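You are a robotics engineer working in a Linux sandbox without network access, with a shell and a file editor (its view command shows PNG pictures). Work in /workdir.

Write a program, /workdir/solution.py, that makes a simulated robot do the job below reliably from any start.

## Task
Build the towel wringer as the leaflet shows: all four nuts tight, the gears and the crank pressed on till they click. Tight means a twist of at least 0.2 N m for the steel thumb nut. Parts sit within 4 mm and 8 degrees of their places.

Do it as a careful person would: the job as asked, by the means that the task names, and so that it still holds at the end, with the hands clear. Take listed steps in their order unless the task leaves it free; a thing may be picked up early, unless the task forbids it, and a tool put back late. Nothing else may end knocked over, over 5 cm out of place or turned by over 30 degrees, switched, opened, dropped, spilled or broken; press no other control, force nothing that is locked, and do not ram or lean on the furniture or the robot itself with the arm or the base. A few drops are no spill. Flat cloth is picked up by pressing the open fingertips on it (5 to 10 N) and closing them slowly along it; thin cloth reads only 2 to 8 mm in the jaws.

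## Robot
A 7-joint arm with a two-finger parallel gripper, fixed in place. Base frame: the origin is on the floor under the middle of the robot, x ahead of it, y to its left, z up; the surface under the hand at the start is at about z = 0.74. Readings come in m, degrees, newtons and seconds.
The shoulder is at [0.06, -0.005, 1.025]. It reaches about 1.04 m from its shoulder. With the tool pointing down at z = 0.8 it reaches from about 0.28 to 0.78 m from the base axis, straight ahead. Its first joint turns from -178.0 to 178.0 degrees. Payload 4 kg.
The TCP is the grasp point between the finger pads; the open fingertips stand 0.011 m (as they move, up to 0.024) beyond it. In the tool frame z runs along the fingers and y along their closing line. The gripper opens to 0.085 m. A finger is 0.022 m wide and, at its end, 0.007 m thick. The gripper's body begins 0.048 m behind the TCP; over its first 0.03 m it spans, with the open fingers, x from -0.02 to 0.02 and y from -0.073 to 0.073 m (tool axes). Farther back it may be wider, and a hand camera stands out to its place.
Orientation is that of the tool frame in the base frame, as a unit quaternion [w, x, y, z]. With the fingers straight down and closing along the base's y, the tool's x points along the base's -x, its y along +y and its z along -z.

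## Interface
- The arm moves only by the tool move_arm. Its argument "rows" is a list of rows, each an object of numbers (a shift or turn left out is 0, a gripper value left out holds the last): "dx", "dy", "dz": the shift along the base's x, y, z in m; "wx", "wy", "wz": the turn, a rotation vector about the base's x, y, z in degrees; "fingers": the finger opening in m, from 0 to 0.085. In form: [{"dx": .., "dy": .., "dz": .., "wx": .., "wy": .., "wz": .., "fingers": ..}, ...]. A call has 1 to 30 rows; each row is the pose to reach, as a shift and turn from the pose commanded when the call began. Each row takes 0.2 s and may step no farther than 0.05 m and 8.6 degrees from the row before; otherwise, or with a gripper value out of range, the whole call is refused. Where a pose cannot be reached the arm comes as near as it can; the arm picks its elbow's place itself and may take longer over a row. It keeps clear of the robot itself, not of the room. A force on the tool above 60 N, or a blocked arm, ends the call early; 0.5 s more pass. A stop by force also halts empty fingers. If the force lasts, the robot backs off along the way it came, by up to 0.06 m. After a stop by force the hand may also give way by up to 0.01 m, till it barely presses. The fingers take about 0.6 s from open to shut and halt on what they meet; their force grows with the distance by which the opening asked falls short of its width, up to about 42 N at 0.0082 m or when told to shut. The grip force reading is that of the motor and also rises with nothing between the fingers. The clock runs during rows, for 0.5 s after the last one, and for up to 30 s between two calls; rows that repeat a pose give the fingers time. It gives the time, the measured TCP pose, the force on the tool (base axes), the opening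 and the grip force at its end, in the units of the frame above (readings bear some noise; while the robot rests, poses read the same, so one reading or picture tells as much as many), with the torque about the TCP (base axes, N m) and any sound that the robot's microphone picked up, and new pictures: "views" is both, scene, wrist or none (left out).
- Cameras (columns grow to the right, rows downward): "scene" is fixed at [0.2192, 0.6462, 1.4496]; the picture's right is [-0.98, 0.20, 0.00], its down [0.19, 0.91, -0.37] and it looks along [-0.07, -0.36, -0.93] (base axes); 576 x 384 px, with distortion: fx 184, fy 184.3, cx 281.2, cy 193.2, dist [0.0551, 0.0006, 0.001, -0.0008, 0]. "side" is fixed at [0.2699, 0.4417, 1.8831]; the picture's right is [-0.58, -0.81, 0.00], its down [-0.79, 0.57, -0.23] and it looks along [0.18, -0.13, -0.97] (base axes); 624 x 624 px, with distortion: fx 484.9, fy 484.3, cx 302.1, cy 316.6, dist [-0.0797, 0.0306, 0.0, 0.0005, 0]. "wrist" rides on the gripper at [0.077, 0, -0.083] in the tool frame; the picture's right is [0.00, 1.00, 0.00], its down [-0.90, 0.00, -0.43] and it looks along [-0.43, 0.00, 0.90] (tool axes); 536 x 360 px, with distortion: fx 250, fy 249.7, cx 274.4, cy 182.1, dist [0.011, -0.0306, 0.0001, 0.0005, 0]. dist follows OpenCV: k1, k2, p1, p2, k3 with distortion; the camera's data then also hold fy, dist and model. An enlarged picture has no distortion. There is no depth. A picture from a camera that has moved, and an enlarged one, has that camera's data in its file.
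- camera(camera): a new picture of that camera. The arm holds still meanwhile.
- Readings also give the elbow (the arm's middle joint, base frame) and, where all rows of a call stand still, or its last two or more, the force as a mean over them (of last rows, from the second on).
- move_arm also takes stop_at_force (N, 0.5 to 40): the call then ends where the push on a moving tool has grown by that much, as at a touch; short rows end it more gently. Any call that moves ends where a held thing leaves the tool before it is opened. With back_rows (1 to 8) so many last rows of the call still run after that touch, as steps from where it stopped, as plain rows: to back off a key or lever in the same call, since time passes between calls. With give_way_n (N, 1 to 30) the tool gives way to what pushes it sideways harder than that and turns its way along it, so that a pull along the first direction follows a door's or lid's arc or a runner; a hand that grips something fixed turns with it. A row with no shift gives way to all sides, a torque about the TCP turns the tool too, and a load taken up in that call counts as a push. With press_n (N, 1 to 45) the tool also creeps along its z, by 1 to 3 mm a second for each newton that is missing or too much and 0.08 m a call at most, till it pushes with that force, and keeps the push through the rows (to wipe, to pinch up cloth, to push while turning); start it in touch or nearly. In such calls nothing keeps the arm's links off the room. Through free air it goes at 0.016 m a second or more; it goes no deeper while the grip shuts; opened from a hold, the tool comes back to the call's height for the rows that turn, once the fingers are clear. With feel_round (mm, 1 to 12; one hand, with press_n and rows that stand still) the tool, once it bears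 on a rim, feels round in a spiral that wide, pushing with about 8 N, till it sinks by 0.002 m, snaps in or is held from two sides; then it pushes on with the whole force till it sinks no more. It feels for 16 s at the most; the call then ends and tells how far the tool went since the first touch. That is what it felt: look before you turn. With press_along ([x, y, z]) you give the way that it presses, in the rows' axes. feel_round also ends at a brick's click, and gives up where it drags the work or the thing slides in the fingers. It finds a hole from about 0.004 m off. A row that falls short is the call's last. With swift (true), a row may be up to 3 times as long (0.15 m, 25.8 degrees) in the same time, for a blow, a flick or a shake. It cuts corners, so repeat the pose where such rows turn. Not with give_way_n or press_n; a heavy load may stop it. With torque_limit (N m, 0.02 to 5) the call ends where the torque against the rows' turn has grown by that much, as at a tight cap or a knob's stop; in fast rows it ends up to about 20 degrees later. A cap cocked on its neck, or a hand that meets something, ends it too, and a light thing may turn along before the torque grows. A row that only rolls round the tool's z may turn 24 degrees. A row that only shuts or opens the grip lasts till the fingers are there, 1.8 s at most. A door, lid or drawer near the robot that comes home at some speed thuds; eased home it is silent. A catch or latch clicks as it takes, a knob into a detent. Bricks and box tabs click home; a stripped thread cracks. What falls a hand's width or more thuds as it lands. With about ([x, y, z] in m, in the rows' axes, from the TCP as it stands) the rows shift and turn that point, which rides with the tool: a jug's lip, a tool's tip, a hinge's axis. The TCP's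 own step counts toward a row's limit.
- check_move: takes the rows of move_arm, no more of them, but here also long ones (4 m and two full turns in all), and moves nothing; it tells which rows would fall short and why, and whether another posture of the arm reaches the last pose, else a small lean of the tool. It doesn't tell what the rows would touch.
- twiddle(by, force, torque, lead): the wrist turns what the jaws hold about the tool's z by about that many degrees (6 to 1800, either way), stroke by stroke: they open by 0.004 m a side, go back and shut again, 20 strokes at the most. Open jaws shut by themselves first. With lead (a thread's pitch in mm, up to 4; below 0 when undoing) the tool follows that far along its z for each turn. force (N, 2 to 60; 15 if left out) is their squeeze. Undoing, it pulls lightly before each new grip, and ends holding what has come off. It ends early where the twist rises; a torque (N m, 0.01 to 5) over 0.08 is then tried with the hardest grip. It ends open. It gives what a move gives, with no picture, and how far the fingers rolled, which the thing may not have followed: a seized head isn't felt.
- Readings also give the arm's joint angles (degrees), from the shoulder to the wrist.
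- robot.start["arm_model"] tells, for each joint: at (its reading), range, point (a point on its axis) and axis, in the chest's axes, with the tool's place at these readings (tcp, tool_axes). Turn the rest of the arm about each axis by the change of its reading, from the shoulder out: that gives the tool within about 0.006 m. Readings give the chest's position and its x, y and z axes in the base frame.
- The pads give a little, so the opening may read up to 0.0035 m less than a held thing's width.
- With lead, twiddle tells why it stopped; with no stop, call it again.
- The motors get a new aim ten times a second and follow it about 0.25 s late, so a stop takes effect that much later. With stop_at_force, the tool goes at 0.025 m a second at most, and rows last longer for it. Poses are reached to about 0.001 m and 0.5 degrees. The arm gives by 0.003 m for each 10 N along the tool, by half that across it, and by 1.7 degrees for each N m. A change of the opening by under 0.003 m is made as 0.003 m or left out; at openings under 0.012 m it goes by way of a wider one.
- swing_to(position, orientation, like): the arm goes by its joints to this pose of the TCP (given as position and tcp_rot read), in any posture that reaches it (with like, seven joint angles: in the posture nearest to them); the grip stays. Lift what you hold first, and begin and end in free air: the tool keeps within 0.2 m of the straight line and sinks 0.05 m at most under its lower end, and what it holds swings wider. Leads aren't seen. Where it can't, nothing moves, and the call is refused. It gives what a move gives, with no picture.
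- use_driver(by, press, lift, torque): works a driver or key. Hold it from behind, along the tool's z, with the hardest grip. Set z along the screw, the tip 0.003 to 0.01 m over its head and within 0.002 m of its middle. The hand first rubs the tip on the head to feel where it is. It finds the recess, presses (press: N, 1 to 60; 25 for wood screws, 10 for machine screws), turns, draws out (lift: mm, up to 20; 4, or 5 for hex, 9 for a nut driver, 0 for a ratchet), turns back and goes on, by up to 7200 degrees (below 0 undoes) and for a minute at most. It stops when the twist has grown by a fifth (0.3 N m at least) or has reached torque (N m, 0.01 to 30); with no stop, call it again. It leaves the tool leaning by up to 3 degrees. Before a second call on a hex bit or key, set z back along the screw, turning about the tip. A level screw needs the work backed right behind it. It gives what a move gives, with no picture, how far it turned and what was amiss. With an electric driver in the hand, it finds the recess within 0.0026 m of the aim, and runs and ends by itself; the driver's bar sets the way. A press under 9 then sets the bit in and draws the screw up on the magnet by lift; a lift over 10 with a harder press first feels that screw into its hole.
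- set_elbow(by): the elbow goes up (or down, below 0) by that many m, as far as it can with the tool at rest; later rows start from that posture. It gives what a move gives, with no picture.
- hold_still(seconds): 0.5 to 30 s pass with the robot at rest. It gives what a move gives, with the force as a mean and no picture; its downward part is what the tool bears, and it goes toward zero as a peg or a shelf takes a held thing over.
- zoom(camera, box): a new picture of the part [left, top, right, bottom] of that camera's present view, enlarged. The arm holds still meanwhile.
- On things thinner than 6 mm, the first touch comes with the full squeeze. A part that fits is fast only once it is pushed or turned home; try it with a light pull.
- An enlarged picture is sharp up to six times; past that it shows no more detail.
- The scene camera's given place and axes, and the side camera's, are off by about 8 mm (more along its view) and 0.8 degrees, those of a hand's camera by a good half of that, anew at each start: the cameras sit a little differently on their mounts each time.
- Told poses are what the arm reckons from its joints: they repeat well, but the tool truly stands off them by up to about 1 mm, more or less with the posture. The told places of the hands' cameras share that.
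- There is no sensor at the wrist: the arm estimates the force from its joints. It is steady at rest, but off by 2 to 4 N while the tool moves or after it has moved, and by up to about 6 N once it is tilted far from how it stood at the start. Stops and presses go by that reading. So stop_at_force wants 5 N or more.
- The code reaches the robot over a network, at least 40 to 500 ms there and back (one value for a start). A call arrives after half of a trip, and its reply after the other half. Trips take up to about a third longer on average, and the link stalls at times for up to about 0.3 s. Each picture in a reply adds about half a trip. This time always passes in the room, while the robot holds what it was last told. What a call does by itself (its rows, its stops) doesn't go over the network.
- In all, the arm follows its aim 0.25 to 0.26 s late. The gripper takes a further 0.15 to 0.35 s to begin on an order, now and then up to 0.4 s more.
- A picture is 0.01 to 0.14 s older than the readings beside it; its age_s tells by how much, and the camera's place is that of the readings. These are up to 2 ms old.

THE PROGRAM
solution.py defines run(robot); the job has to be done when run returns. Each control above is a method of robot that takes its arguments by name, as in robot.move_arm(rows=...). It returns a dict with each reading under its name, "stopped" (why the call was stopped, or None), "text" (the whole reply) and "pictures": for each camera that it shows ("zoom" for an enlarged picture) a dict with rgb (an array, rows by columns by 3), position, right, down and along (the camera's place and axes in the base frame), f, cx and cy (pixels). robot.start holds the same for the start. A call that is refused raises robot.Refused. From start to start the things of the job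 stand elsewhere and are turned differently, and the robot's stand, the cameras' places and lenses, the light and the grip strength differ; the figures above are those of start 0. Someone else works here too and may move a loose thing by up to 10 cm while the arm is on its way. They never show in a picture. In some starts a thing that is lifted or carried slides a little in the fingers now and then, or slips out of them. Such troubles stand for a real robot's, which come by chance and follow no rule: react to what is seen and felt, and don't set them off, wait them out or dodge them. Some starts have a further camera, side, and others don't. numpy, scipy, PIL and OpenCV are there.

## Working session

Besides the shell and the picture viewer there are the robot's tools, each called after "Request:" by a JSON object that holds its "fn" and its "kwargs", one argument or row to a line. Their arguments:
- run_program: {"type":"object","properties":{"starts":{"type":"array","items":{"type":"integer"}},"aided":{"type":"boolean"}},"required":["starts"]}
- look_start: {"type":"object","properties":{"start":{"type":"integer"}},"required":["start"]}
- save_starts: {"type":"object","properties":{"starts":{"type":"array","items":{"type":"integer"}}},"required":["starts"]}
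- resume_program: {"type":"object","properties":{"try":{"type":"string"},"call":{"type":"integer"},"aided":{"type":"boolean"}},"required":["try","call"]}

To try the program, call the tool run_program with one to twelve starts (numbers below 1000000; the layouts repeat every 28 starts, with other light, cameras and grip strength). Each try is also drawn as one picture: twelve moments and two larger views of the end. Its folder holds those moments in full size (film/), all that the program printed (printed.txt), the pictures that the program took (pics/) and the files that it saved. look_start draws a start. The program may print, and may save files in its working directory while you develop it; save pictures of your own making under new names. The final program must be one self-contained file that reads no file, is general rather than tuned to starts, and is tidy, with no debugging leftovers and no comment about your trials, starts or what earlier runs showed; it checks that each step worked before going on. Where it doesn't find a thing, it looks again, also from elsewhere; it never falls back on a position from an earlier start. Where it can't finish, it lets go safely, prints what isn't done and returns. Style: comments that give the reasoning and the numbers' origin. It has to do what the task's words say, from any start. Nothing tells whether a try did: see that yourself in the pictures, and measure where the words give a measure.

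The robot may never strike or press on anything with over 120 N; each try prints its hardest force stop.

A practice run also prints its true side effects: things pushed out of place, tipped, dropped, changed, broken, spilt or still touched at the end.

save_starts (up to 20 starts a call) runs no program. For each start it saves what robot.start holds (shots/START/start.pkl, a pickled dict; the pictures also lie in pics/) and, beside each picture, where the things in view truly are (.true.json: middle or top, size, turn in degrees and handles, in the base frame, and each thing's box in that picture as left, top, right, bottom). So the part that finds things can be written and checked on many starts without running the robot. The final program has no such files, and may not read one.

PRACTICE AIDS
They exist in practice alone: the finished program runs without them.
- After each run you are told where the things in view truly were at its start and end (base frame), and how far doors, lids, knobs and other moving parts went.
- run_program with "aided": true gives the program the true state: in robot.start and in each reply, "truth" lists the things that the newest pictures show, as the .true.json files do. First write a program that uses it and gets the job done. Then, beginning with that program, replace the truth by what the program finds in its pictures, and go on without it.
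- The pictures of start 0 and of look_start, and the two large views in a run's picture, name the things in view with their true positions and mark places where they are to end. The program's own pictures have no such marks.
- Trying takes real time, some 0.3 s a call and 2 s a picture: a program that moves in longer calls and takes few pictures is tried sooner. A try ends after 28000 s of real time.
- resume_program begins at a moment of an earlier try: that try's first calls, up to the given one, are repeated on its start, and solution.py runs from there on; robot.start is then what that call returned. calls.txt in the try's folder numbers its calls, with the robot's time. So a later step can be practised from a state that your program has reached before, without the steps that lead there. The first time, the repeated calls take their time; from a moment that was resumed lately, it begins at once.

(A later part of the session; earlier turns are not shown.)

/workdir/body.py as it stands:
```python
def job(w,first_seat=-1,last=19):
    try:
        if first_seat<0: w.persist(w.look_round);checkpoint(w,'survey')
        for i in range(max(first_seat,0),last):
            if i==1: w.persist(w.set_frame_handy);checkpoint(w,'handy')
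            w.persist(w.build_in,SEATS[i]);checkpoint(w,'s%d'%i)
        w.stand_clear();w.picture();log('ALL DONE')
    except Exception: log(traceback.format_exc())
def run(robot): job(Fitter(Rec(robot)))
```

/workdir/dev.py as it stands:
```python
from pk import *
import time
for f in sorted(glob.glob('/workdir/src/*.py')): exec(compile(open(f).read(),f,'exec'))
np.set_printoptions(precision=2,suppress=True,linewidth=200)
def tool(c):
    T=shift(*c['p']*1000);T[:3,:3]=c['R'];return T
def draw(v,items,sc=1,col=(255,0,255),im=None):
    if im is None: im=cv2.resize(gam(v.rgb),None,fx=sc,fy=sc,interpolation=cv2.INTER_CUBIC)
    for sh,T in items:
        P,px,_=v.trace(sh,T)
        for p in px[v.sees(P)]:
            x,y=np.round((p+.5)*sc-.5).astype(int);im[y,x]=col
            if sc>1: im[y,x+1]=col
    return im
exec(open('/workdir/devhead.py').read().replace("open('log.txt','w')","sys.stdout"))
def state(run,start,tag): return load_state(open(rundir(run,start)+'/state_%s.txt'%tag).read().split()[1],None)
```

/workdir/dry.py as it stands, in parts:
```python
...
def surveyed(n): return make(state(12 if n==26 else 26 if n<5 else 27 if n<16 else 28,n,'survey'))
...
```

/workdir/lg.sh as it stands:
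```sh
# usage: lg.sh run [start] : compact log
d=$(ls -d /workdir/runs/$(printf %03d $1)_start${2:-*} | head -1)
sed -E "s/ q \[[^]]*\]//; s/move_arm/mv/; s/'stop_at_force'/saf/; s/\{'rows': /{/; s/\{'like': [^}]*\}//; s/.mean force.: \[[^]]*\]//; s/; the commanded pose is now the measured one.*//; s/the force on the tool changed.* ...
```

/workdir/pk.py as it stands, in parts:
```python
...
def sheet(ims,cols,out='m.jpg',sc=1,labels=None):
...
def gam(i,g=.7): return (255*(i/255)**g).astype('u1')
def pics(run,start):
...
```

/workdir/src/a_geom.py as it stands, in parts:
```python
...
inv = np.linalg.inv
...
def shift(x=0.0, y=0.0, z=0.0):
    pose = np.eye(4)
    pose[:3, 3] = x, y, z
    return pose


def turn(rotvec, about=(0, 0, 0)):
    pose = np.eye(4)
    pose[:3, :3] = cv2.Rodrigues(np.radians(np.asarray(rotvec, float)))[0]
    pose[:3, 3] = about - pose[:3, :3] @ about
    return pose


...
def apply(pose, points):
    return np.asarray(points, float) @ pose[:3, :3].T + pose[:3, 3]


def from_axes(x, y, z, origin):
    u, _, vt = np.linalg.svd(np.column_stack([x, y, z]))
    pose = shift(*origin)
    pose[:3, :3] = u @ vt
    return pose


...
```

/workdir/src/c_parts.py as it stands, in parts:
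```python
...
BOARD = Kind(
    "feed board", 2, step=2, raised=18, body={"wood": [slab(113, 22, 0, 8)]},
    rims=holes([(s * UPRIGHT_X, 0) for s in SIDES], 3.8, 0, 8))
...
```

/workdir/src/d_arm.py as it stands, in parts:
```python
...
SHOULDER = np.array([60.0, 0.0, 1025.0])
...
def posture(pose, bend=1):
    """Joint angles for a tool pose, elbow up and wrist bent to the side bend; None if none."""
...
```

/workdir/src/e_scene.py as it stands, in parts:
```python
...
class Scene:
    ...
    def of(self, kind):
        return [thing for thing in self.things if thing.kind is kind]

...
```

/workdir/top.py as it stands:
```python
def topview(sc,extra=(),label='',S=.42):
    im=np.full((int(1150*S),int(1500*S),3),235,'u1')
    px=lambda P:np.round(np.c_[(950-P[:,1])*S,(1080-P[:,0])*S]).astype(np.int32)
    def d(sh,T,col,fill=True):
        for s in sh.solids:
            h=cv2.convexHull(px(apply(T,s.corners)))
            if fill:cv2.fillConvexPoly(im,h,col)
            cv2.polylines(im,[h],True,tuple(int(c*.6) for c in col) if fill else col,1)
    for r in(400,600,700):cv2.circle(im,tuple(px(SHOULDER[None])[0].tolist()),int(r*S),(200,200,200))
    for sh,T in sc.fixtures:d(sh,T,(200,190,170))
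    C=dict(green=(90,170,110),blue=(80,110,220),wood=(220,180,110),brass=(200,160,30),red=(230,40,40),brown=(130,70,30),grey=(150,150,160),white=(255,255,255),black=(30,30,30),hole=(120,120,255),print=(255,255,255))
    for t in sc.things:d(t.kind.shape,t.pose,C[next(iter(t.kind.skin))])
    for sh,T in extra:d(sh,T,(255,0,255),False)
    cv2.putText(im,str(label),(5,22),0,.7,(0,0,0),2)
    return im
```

```bash
cd /workdir; W=190 sh lg.sh 29 3 | sed -n '/checkpoint s0/,$p' | awk '/TROUBLE/{c++} c<2' | head -120
```

```text
== checkpoint s0 call 130 real 303
slide [-56.56 92.91 0.05] [ -0. 0.01 -30. ] []
 #131 mv {1} t 336.1 [ 670. -242.3 826.3] F [1.4, 0.6, 0.1] w 85.2 0.1 {}
route 1 250.0
 #132 mv {10} t 339.1 [ 669.7 -242.2 990.5] F [-0.3, 0.5, 0.7] w 85.2 0.1 
 #133 swing_to t 341.3 [ 578. -185.3 990.4] F [-0.1, -0.4, -0.7] w 85.2 0.1 
 #134 mv {3, saf: 15} t 343.4 [ 577. -186.2 964.4] F [0.2, 0.4, -0.3] w 85.2 0.1 
 #135 camera pic 66
frame [-0.02 0.8 ] [0.] 0.64 667
 #136 mv {5, saf: 15} t 347.0 [ 576.6 -185.5 919.3] F [-0.9, 0.4, -0.7] w 85.2 0.1 
 #137 mv {9, saf: 7} t 349.6 [ 577. -185.7 904.3] F [0.1, -0.2, 0.2] w 85.2 0.1 
feel [ -0. -0. -15.] left -0.1
 #138 mv {1} t 351.6 [ 577.2 -185.4 904.7] F [2.3, -1.2, 0.3] w 72.0 34.8 {}
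 #139 mv {30} t 358.4 [ 511.5 -147. 902.7] F [10.7, -8.2, 0.3] w 72.0 34.9 
 #140 mv {30} t 365.3 [507.8 -88.6 902.5] F [-13.7, -1.9, 0.3] w 72.0 35.7 
 #141 mv {20} t 370.1 [550.7 -52.6 902.4] F [-13.5, 5.3, 2.3] w 72.4 35.0 
 #142 mv {1} t 372.0 [550.8 -52.6 902.5] F [-0.8, -1.0, 0.5] w 85.2 0.0 {}
 #143 mv {6, saf: 15} t 375.8 [558.2 -57.2 974.7] F [-0.6, 0.3, -0.8] w 85.2 0.0 
route 1 234.1291446090744
 #144 swing_to t 379.5 [ 592.4 -3. 1073.5] F [0.5, -0.1, -0.6] w 85.2 0.1 
 #145 camera pic 67
 #146 mv {10} t 382.9 [ 528.5 -254. 1073.5] F [0.0, 1.3, 0.3] w 85.2 0.1 
 #147 camera pic 68
frame again [ 8.18 -1.34 0. ] [ 0. -0. 1.28] 0.2777040642403935
== checkpoint handy call 147 real 346
take bearing block 1.4 [ 417.91 -388.96 753.37] [ 0. 0. 39.05] [ 0. 0. -1.] 14.0 16
 #148 mv {1} t 389.9 [ 528.7 -253.5 1073.7] F [0.0, 1.3, 0.2] w 37.6 0.1 {}
 #149 mv {21, saf: 15} t 402.9 [ 418.5 -389. 834.1] F [0.0, -0.3, 0.9] w 37.6 0.1 
 #150 zoom pic 69
close_up bearing block [ 417.8 -390.23 740.37] [-0.1 -1.27 -0. ] [ 0. -0. -0.03] 0.77 0.72
 #151 mv {3, saf: 15} t 405.3 [ 417.5 -391.2 814.7] F [0.2, 0.6, 0.4] w 37.6 0.0 
 #152 mv {10, saf: 7} t 408.2 [ 418. -390.7 780.1] F [0.1, 0.4, 0.3] w 37.6 0.1 
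feel [ -0. 0. -35.] left 0.6
 #153 zoom pic 70
close_up bearing block [ 417.82 -390.42 740.37] [ 0.01 -0.19 -0. ] [ 0. 0. -0.11] 0.77 0.86
 #154 mv {1} t 410.2 [ 418.1 -390.9 779.7] F [0.1, -0.2, 0.2] w 22.8 34.8 {}
gripped bearing block 22.8 [-0.45 -0.25 0.28]
 #155 mv {5, saf: 20} t 412.1 [ 418.1 -390.8 787.4] F [-0.4, -0.4, -0.8] w 22.8 34.9 
feel [0. 0. 8.] left 0.1
 #156 mv {3, saf: 15} t 414.3 [ 417.8 -390.9 818.3] F [-1.0, -0.1, -1.0] w 22.8 34.8 
 #157 zoom pic 71
hold [-0.1 -0.1 0. ] [ 0. -0. -0.] 0.75 [-0.6 -0.1 0.8] [0.2 0.2 0. ] 0.78 
route 1 280.0
 #158 mv {12} t 418.4 [ 417.7 -391. 1021. ] F [-0.9, 0.4, -0.8] w 22.8 35.0 
 #159 swing_to t 421.1 [ 554.7 -52. 1020. ] F [-0.6, 0.6, 0.0] w 22.8 34.7 
 #160 mv {5, saf: 15} t 424.5 [554.7 -52.6 963. ] F [-0.6, 0.1, -0.5] w 22.8 34.5 
 #161 mv {3, saf: 15} t 426.2 [555.2 -52.4 944.9] F [0.5, -0.1, -0.9] w 22.8 34.8 
 #162 zoom pic 72
hold [ 0.4 -0.3 -0. ] [-0.1 0.4 0.1] 0.66 [ 0. -0.3 0.7] [-0.2 0.8 -0. ] 0.66 
frame [0.94 1.69] [0.02] 0.22 193
 #163 mv {2, saf: 15} t 428.4 [555.5 -51.3 938.3] F [0.4, 0.0, -0.3] w 22.8 34.9 
 #164 zoom pic 73
hold [0.1 0.2 0. ] [-0. 0.2 -0. ] 0.60 [-0. 0.2 0.3] [-0.2 0.6 -0.1] 0.61 
frame [-0.38 0.39] [-0.1] 0.19 171
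route 1 249.9999999999999
 #165 mv {5} t 431.2 [523.7 -12.4 990.2] F [-1.3, 0.8, -0.4] w 22.8 34.7 
 #166 swing_to t 433.8 [ 596.9 -0.6 1073. ] F [0.5, -0.1, -0.7] w 22.8 35.1 
 #167 mv {1} t 435.9 [ 596.9 -0.9 1073.1] F [0.5, -0.1, 0.0] w 84.8 0.0 {, 'heard': 'thud, thud, thud, thud'}
 #168 camera pic 74
 #169 mv {10} t 439.3 [ 533. -253.2 1073.5] F [0.0, 0.8, 0.5] w 84.8 0.0 
 #170 camera pic 75
frame again [ 3.17 -8.4 0. ] [0. 0. 1.72] 0.62942884206815
TROUBLE the frame was no longer where it had been seen
 #171 mv {1} t 444.3 [ 532.9 -253. 1073.5] F [0.0, 0.7, 0.5] w 30.8 0.1 {}
 #172 mv {3, saf: 15} t 446.5 [ 522.4 -247. 1100.9] F [-0.4, -0.4, 0.0] w 30.8 0.0 
 #173 mv {5} t 448.4 [ 551.2 -141.9 1077.1] F [0.0, 0.1, -0.6] w 30.8 0.0 
 #174 mv {1} t 450.4 [ 550.9 -142.6 1076.9] F [0.1, -0.1, -0.7] w 85.2 0.0 {}
 #175 camera pic 76
 #176 mv {7} t 453.2 [ 472. -302. 1077.1] F [0.6, -0.7, 0.2] w 85.2 0.0 
 #177 camera pic 77
candidate bearing block 0.16 [ 901.55 -124.05 753.37]
 #178 zoom pic 78
close_up bearing block [ 903.06 -124.03 766.37] [1.5 0.03 0. ] [-0. -0. -0.09] 0.17 0.53
route 1 336.53094553243557
 #179 swing_to t 457.4 [ 472.1 -301.8 1077. ] F [0.1, 0.1, -0.2] w 85.2 0.0 
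 #180 swing_to t 460.4 [ 134.7 -466. 1083.8] F [-0.5, 1.7, -0.7] w 85.2 0.0 
 #181 camera pic 79
 #182 mv {8} t 463.4 [ 305.3 -403.9 1084.6] F [-1.4, 0.6, 0.5] w 85.2 0.0 
 #183 camera pic 80
 #184 mv {8} t 466.4 [ 438.8 -283. 1083.8] F [-0.3, 0.6, 0.9] w 85.2 0.1 
 #185 camera pic 81
route 1 343.671403801511
 #186 swing_to t 468.9 [ 437.6 -283.1 1083.9] F [0.0, 0.1, 0.0] w 85.2 0.1 
 #187 swing_to t 471.1 [ 516.2 -120.6 1083.7] F [0.0, -0.5, 0.0] w 85.2 0.0 
 #188 camera pic 82
 #189 mv {7} t 473.9 [ 528.9 58.3 1084.4] F [0.1, 0.1, -1.0] w 85.2 0.0 
 #190 camera pic 83
 #191 mv {14, saf: 15} t 482.8 [ 472.4 229.6 1084. ] F [0.9, -0.1, 0.4] w 85.2 0.1 
 #192 camera pic 84
route 1 343.65223393103713
 #193 swing_to t 485.2 [ 471.9 230.2 1084.4] F [0.6, -1.0, 0.1] w 85.2 0.0 
 #194 swing_to t 488.1 [ 634.1 177.2 1067.3] F [0.4, 1.2, 0.2] w 85.2 0.1 
 #195 camera pic 85
 #196 mv {9} t 491.3 [ 657.8 -51. 1068.5] F [0.5, 1.5, 1.1] w 85.2 0.0 
 #197 camera pic 86
 #198 mv {9} t 494.6 [ 595.6 -271.7 1067.9] F [-0.3, 1.4, 0.4] w 85.2 0.1 
 #199 camera pic 87
route 1 327.4576372776827
 #200 swing_to t 497.8 [ 439. -466.1 1067.6] F [-0.6, 1.6, 1.1] w 85.2 0.2 
 #201 camera pic 88
candidate bearing block 0.25 [ 903.39 -104. 757.27]
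route 1 327.23306406056383
 #202 swing_to t 505.6 [ 657.8 -50.3 1068.5] F [0.4, 1.0, -0.4] w 85.2 0.0 
 #203 zoom pic 89
close_up bearing block [907.06 -91.72 757.27] [-0.33 -0.09 0. ] [ 0. -0. 0.54] 0.44 0.62
candidate bearing block 0.23 [ 907.42 -106.58 757.27]
 #204 zoom pic 90
close_up bearing block [907.89 -91.57 757.27] [-3.25 2.55 -0. ] [-0. 0. -2.04] 0.42 0.64
stopover [ 380.14 -409.77 740.37]
take bearing block 0.5 [ 656.78 -468.94 753.37] [ 0. -6.74 38.16] [ 0. 0.26 -0.97] 14.0 0
 #205 mv {1} t 516.2 [ 657.8 -50.8 1068.3] F [0.3, 0.5, -0.4] w 37.6 0.1 {}
route 1 328.13306406056324
 #206 swing_to t 519.3 [ 638.5 -459.7 870.7] F [0.9, -0.5, 0.1] w 37.6 0.0 
 #207 mv {4, saf: 15} t 522.0 [ 638. -458.1 831.3] F [-0.1, 1.0, -0.6] w 37.6 0.0 
 #208 zoom pic 91
close_up bearing block [ 657.69 -470.04 740.37] [ 0.91 -1.1 -0. ] [0. 0. 0.05] 0.78 0.84
 #209 mv {3, saf: 15} t 524.4 [ 643.4 -462.7 812.4] F [-0.4, 0.4, -0.4] w 37.6 0.0 
 #210 mv {10, saf: 7} t 527.2 [ 651.7 -466.8 778. ] F [0.0, 0.2, 0.1] w 37.6 0.0 
feel [ 8.01 -4.23 -33.81] left -0.5
 #211 zoom pic 92
```

```bash
cd /workdir && W=170 sh lg.sh 29 6 | sed -n '/checkpoint s0/,$p' | awk '/TROUBLE/{c++} c<3' | grep -v -E "zoom|camera" | tail -52; echo; W=170 sh lg.sh 29 25 | sed -n '/checkpoint s3/,$p' | awk '/TROUBLE/{c++} c<2' | grep -v -E "zoom|camera" | head -64
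```

```text
 #114 mv {10, saf: 7} t 260.3 [455.3 393.2 767.6] F [0.3, -0.9, 0.1] w 39.2 0.1 
feel [ -7.85 4.53 -33.81] left -0.1
close_up thumb nut [451.05 395.88 739.98] [-0.17 0.15 -0. ] [-0. -0. -0.01] 0.75 0.83
 #116 mv {1} t 262.1 [455.5 393.2 767.6] F [0.5, -1.0, 0.2] w 25.5 35.8 {}
gripped thumb nut 25.5 [ 0.12 -0.02 -0.13]
 #117 mv {5, saf: 20} t 263.8 [455.3 393.2 776. ] F [0.8, -0.7, -0.3] w 25.5 35.4 
feel [0. 0. 8.] left -0.5
 #118 mv {4, saf: 15} t 265.9 [455.4 393.5 806. ] F [1.4, -0.9, -1.2] w 25.5 36.1 
hold [-0.1 -0.1 -0. ] [ 0.1 -0.2 -0. ] 0.67 [ 0. -0.2 -0.1] [ 0.4 -0.3 0. ] 0.68 
 #120 mv {8, saf: 15} t 271.1 [485.1 303.4 797.6] F [0.3, -1.0, -0.4] w 25.5 35.8 
 #121 mv {3, saf: 15} t 272.9 [485.6 303.3 777.7] F [0.5, -0.9, -0.9] w 25.5 35.7 
 #122 mv {8, saf: 7} t 275.2 [485.9 303.3 767.3] F [-0.2, -0.3, -0.5] w 25.5 35.9 
feel [ -0. -0. -10.5] left 0.2
 #123 mv {1} t 276.5 [485.9 303.3 767.3] F [-0.3, -0.3, -0.4] w 33.6 0.1 {}
 #124 mv {4, saf: 15} t 279.1 [485.6 303.1 807.6] F [-0.6, -1.0, -1.0] w 33.6 0.0 
close_up thumb nut [481.6 305.42 739.97] [ 0.91 -0.23 -0. ] [-0. -0. 0.] 0.74 0.91
slide [-50.67 -48.29 0. ] [ 0. 0. 65.] []
 #126 mv {1} t 282.6 [485.4 303. 807.4] F [-0.6, -1.1, -0.9] w 84.8 0.0 {}
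route 1 249.9999999999999
 #127 mv {11} t 285.6 [485.3 303.2 990. ] F [-0.2, -1.1, -1.8] w 84.8 0.1 
 #128 swing_to t 288.1 [303.1 479.3 989.7] F [0.6, -2.4, -1.6] w 84.8 0.1 
 #129 mv {3, saf: 15} t 290.1 [303.3 479.3 964. ] F [-0.1, -2.0, 0.0] w 84.8 0.0 
frame [-0.21 0.11] [0.05] 0.65 673
 #131 mv {5, saf: 15} t 293.2 [303.5 479. 919. ] F [0.6, -1.8, -0.5] w 84.8 0.0 
 #132 mv {9, saf: 7} t 295.8 [303. 478.7 904.1] F [-0.2, -2.0, -0.1] w 84.8 0.1 
feel [ -0. -0. -15.] left 0.1
 #133 mv {1} t 297.6 [303.3 478.8 903.9] F [-0.8, -2.1, -0.2] w 72.0 35.7 {}
 #134 mv {30} t 304.4 [261.8 423.4 902.5] F [-1.4, 2.9, -0.5] w 72.5 35.6 
 #135 mv {30} t 307.9 [296.9 400.5 906. ] F [15.1, 1.4, 1.1] w 26.9 35.7 stopped in row 12: the held thing left the tool
 #136 mv {1} t 310.1 [296.4 400.2 906. ] F [1.0, -0.9, 0.4] w 85.1 0.0 {}
 #137 mv {6, saf: 15} t 313.8 [285.8 401.7 974.2] F [-0.3, -2.0, -0.3] w 85.1 0.1 
 #138 mv {13, saf: 15} t 321.7 [ 198.6 518.2 1072. ] F [0.9, -2.5, 0.7] w 85.1 0.1 
 #140 mv {10} t 324.8 [ 427.3 389.5 1072.2] F [1.3, -2.0, 0.8] w 85.1 0.0 
frame again [ 0.83 0.92 -0. ] [-0. -0. -5.17] 0.21298787027212357
TROUBLE the frame is not to be seen
slide [-103.89 -34.57 0. ] [ 0. 0. 55.] []
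route 1 332.7674427178573
 #142 swing_to t 332.6 [376.7 582.5 990.1] F [0.0, -2.2, 0.4] w 85.1 0.0 
 #143 mv {3, saf: 15} t 334.5 [378.1 582.5 963.9] F [0.1, -1.3, 0.3] w 85.1 0.0 
frame [-1.1 0.18] [-0.27] 0.19 1139
route 1 249.99999999999966
 #145 mv {3} t 336.4 [378.2 582.4 990.2] F [0.5, -1.4, -0.2] w 85.1 0.0 
 #146 swing_to t 340.2 [ 204.1 517.3 1072.7] F [0.7, -2.6, 0.1] w 85.1 0.1 
 #148 mv {10} t 343.3 [ 430.1 389.8 1072.7] F [2.3, -3.1, 1.3] w 85.1 0.0 
frame again [0.14 0.95 0. ] [-0. 0. -6.29] 0.2245554097578893
TROUBLE the frame was no longer where it had been seen
slide [ 9.83 17.42 -0. ] [ 0. 0. 65.] []
 #150 mv {13, saf: 15} t 356.6 [288.4 404.4 963.8] F [0.6, -1.2, -1.1] w 85.1 0.0 
frame [0.72 0.17] [-0.01] 0.14 668
 #152 mv {13, saf: 15} t 365.3 [ 203.8 518.4 1072.7] F [1.2, -1.5, 1.2] w 85.1 0.0 
 #154 mv {10} t 368.4 [ 430.1 389.5 1072.9] F [2.4, -2.4, 1.1] w 85.1 0.1 
frame again [-2.61 18.42 0. ] [ -0. -0. -16.72] 0.24938656815091623

== checkpoint s3 call 204 real 381
take feed board 7.3 [638.91 510.78 762.02] [ 2.44 -2.87 17.51] [-0.17 0.2 -0.96] 14.0 0
 #205 mv {1} t 442.7 [573.1 187.9 879.9] F [0.6, 1.5, 1.2] w 58.0 0.1 {}
route 1 250.0
 #206 mv {7} t 445.0 [572.8 188. 990.4] F [-1.4, 0.7, 0.5] w 58.0 0.1 
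 #207 swing_to t 453.8 [625.5 487. 989.5] F [-1.2, -0.7, -0.5] w 58.0 0.0 
 #208 mv {12, saf: 15} t 461.2 [633.4 492.8 829.2] F [0.2, 0.2, 0.2] w 58.0 0.1 
close_up feed board [638.99 510.82 758.02] [ 0.09 0.04 -0. ] [ 0. -0. -0.01] 0.83 0.97
 #210 mv {3, saf: 15} t 463.4 [635. 497.7 809.2] F [0.4, 1.2, 0.1] w 58.0 0.1 
 #211 mv {10, saf: 7} t 466.1 [638. 507.3 775.6] F [-1.2, -1.2, 0.0] w 58.0 0.1 
feel [ 2.73 8.99 -33.72] left 0.0
close_up feed board [639.2 510.91 758.02] [ 0.21 0.09 -0. ] [0. 0. 0.04] 0.76 0.97
 #213 mv {1} t 468.3 [638. 507.4 776. ] F [-1.7, -1.6, -0.2] w 44.9 41.8 {}
gripped feed board 44.900000000000006 [0.24 0.02 0.44]
 #214 mv {5, saf: 20} t 470.1 [638. 507.4 783.6] F [0.4, 0.2, -0.6] w 44.9 41.6 
feel [0. 0. 8.] left -0.1
 #215 mv {3, saf: 15} t 472.2 [638.3 507.2 814.1] F [1.5, 1.6, -0.7] w 44.9 41.8 
hold [1.5 0.2 0.3] [-0.2 -0.2 -0.2] 0.77 [-0. 0.3 0.5] [-0.4 -0.1 -0.3] 0.79 
route 2 370.0
 #218 mv {17} t 480.7 [ 566.8 452.1 1110. ] F [0.2, 0.0, -0.1] w 44.9 41.8 
 #219 swing_to t 485.9 [ 781.4 406.2 1069.9] F [-2.0, -0.1, 0.3] w 44.9 41.3 
 #220 swing_to REFUSED it found no way there; nothing moved
 #221 mv {30} t 493.0 [677.7 172.5 906.1] F [0.3, 2.1, -0.2] w 44.9 41.6 
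 #222 mv {5} t 494.7 [659.1 140.2 899.7] F [-0.3, 1.8, 1.3] w 44.9 42.0 
 #223 mv {5, saf: 15} t 497.7 [641.8 187.3 895.8] F [0.1, 3.4, -0.9] w 44.9 41.8 
 #224 mv {3, saf: 15} t 499.3 [642.3 187. 878. ] F [-1.1, 1.2, 0.0] w 44.9 41.6 
hold [-0.4 -0.2 -0.1] [ 0. -0.1 -0.2] 0.87 [-0. -0.2 -0.2] [-0.2 -0.1 -0.2] 0.87 
frame [-0.42 0.09] [0.09] 0.70 56
 #227 mv {2, saf: 15} t 501.7 [641.4 188.3 870.9] F [-0.9, 1.5, 0.6] w 44.4 41.2 
hold [0.1 0. 0. ] [-0. -0.1 -0.2] 0.87 [-0. 0. 0.] [-0.1 -0.1 -0.2] 0.87 
frame [-0.13 0.03] [0.02] 0.60 39
 #230 mv {2, saf: 15} t 504.0 [641.5 188.1 868.6] F [-1.6, 1.4, 0.6] w 44.4 41.7 
 #231 mv {10, saf: 7} t 506.8 [641.7 188.1 860.4] F [-0.5, 2.6, 0.3] w 44.4 41.2 
feel [-0. 0. -8.62] left 0.1
 #232 mv {3, saf: 7} t 508.1 [641.6 188.2 856.7] F [0.8, 3.1, 0.4] w 44.4 41.4 
feel [-0. 0. -3.92] left 0.4
 #233 mv {7, saf: 7} t 510.2 [641.7 188.3 853.2] F [-0.1, 2.4, 5.6] w 44.4 42.2 
feel [-0. 0. -5.22] left 2.1
slid to 0.2 of -1.5
 #234 mv {1} t 511.6 [641.6 188.1 851.1] F [0.7, 2.0, 2.1] w 52.0 0.0 {}
 #235 mv {5, saf: 15} t 514.3 [641.5 188.5 896.5] F [-1.0, 2.3, 0.1] w 52.0 0.1 
close_up feed board [638.6 186.28 834.84] [ 0.04 0.08 -0.14] [-0.39 -0.1 -0.05] 0.88 1.00
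== checkpoint s4 call 236 real 436
take feed board 13.9 [702.71 551.86 762.02] [20. -8.15 22.3 ] [ 0. 0.41 -0.91] 14.0 0
 #237 mv {1} t 517.2 [641.5 188.6 896.2] F [-1.0, 2.3, 0.0] w 58.0 0.0 {}
route 1 280.0
 #238 mv {8} t 519.7 [ 594.7 171.1 1020.6] F [0.6, 3.2, 3.1] w 58.0 0.0 
 #239 swing_to t 522.6 [ 668. 502.3 1019.6] F [-0.9, 1.2, -1.5] w 58.0 0.1 
 #240 mv {14, saf: 15} t 531.1 [688.6 518.5 831.1] F [-0.4, -0.5, 2.0] w 58.0 0.1 
close_up feed board [703.23 552.57 758.02] [ 0.52 0.7 -0. ] [-0. -0. -0.07] 0.73 1.00
 #242 mv {3, saf: 15} t 533.3 [695.7 523.4 812.3] F [0.9, 1.9, 0.7] w 58.0 0.1 
 #243 mv {10, saf: 7} t 536.0 [708.1 531.3 780.6] F [-0.2, 1.4, 1.3] w 58.0 0.0 
feel [ 11.98 7.69 -31.97] left -0.0
close_up feed board [702.84 552.75 758.02] [-0.39 0.18 -0. ] [-0. 0. 0.01] 0.72 1.00
 #245 mv {1} t 538.3 [709.8 532.7 787.8] F [-0.5, 0.9, 6.1] w 0.0 31.9 {}
gripped feed board 0.0 [ 0.65 -6.28 5.47]
TROUBLE the fingers read 0 mm, not 44
 #246 mv {1} t 540.3 [709.5 532.5 787.5] F [0.8, 0.4, -0.6] w 52.0 0.0 {}
 #247 mv {3, saf: 15} t 542.4 [697.7 524.2 808.1] F [-1.7, 0.5, -0.5] w 52.0 0.0 
route 1 69.99999999999989
 #248 mv {2} t 543.5 [697.9 524.2 810.4] F [-1.6, 0.2, -0.7] w 52.0 0.0 
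 #249 swing_to t 548.5 [ 429.7 484.4 1067.5] F [0.1, 0.3, 0.5] w 52.0 0.1 
 #250 mv {1} t 549.9 [ 429.9 484.5 1067.3] F [0.1, 0.2, 0.5] w 84.8 0.0 {}
 #252 mv {9} t 552.7 [ 574.1 328.8 1067. ] F [0.9, 1.3, 1.9] w 84.8 0.0 
```

```bash
cd /workdir && grep -E "#(241|244|251|253|209) " runs/029_start25/log.txt; cat > t.py <<'E'
from dev import *
P=pics(29,25)
I=[i for i,p in enumerate(P) if p['call'] in(209,241,244,251,253,216)]
sheet([gam(P[i]['rgb']) for i in I],3)
E
python t.py
```

```text
  #209 zoom pic 86
  #241 zoom pic 95
  #244 zoom pic 96
  #251 camera pic 97
  #253 camera pic 98
```

View /workdir/m.jpg

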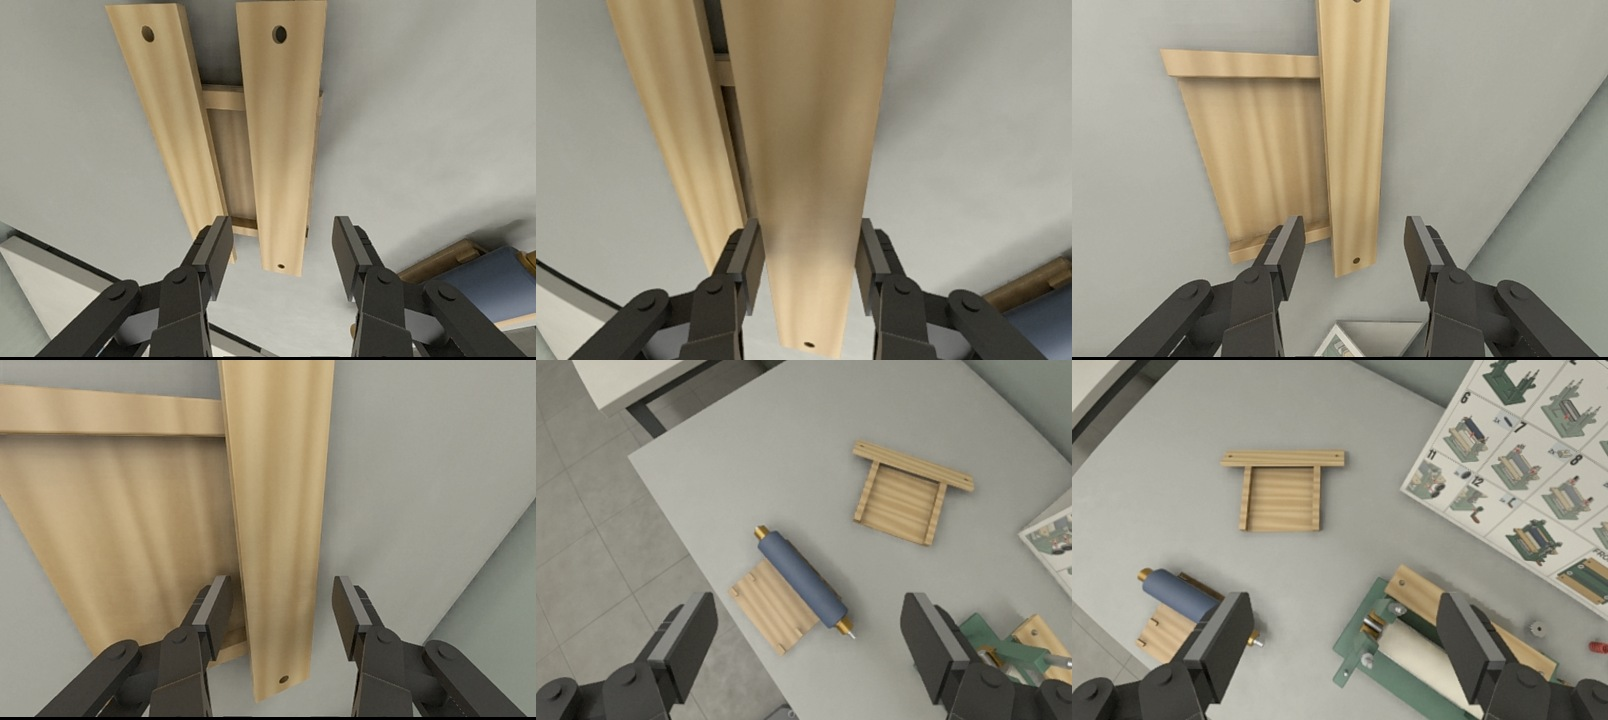

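```bash
cd /workdir && cat > t.py <<'E'
exec(open('dry.py').read())
def ok(pose,tools):
    for t in tools:
        j=posture(pose@t)
        if j is None or j[3]<20:return False
    return True
for r in range(420,640,30):
    s=''
    for a in range(0,131,5):
        pose=shift(60+r,0,740)@turn((180+a)*Z)
        c=0
        for b,spins in ((1,(0,)),(2,(25,-25)),(4,(45,-45))):
            c+=b*any(ok(pose,[shift(out,0,h)@turn(sp*X)@turn(-30*Y)@from_axes(Z,Y,-X,27*X) for out,h in((118,82),(180,82),(160,126))]) for sp in spins)
        c+=8*ok(pose,[shift(out,0,h)@turn(-15*Y)@from_axes(Z,Y,-X,27*X) for out,h in((118,82),(180,82),(160,126))])
        s+=('%x '%c if c else '. ')
    print(r,s)
print('   ',''.join('%-6d'%a for a in range(0,131,15)))
for n in range(28):
    sc=surveyed(n).scene
    print(n,[np.abs(apply(inv(b.pose),SHOULDER)[:2]).round().tolist() for b in sc.of(BOARD)],end='; ')
E
python t.py
```

```text
420 . . . . 4 4 6 6 6 6 6 6 7 f f f f f 5 5 4 . . . . . . 
450 . . . . 4 4 6 6 6 6 6 7 7 f f f f d 5 5 . . . . . . . 
480 . . . . 4 6 6 6 6 6 6 7 f f f f f 5 5 . . . . . . . . 
510 . . . . 4 6 6 6 6 6 7 7 f f f f d 5 1 . 2 . . . . . . 
540 . . . 4 4 6 e 6 6 7 7 f f f f f d 1 . 2 . . . . . . . 
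570 . . . 4 6 6 6 6 6 7 7 f f f f f 9 3 2 2 . . . . . . . 
600 . . . 4 6 6 6 6 7 7 f f f f f 9 3 2 2 . . . . . . . . 
630 . . 4 6 6 6 6 6 7 f f f f f f b 3 2 . . . . . . . . . 
    0     15    30    45    60    75    90    105   120   
0 [[617.0, 489.0], [618.0, 564.0]]; 1 [[261.0, 790.0], [261.0, 714.0]]; 2 [[697.0, 444.0], [697.0, 520.0]]; 3 [[253.0, 790.0], [253.0, 866.0]]; 4 [[624.0, 538.0], [625.0, 614.0]]; 5 [[531.0, 578.0], [531.0, 502.0]]; 6 [[170.0, 821.0], [170.0, 745.0]]; 7 [[358.0, 733.0], [358.0, 657.0]]; 8 [[322.0, 704.0], [322.0, 780.0]]; 9 [[476.0, 591.0], [476.0, 515.0]]; 10 [[428.0, 771.0], [427.0, 696.0]]; 11 [[453.0, 613.0], [453.0, 688.0]]; 12 [[429.0, 701.0], [430.0, 777.0]]; 13 [[415.0, 555.0], [415.0, 631.0]]; 14 [[473.0, 475.0], [472.0, 552.0]]; 15 [[609.0, 492.0], [609.0, 568.0]]; 16 [[710.0, 390.0], [710.0, 314.0]]; 17 [[293.0, 561.0], [293.0, 637.0]]; 18 [[450.0, 700.0], [450.0, 624.0]]; 19 [[486.0, 547.0], [486.0, 472.0]]; 20 [[558.0, 605.0], [557.0, 530.0]]; 21 [[573.0, 449.0], [572.0, 373.0]]; 22 [[498.0, 618.0], [498.0, 694.0]]; 23 [[328.0, 615.0], [329.0, 691.0]]; 24 [[487.0, 678.0], [487.0, 602.0]]; 25 [[116.0, 763.0], [116.0, 839.0]]; 26 [[370.0, 552.0], [368.0, 477.0]]; 27 [[629.0, 441.0], [629.0, 517.0]]; 
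```

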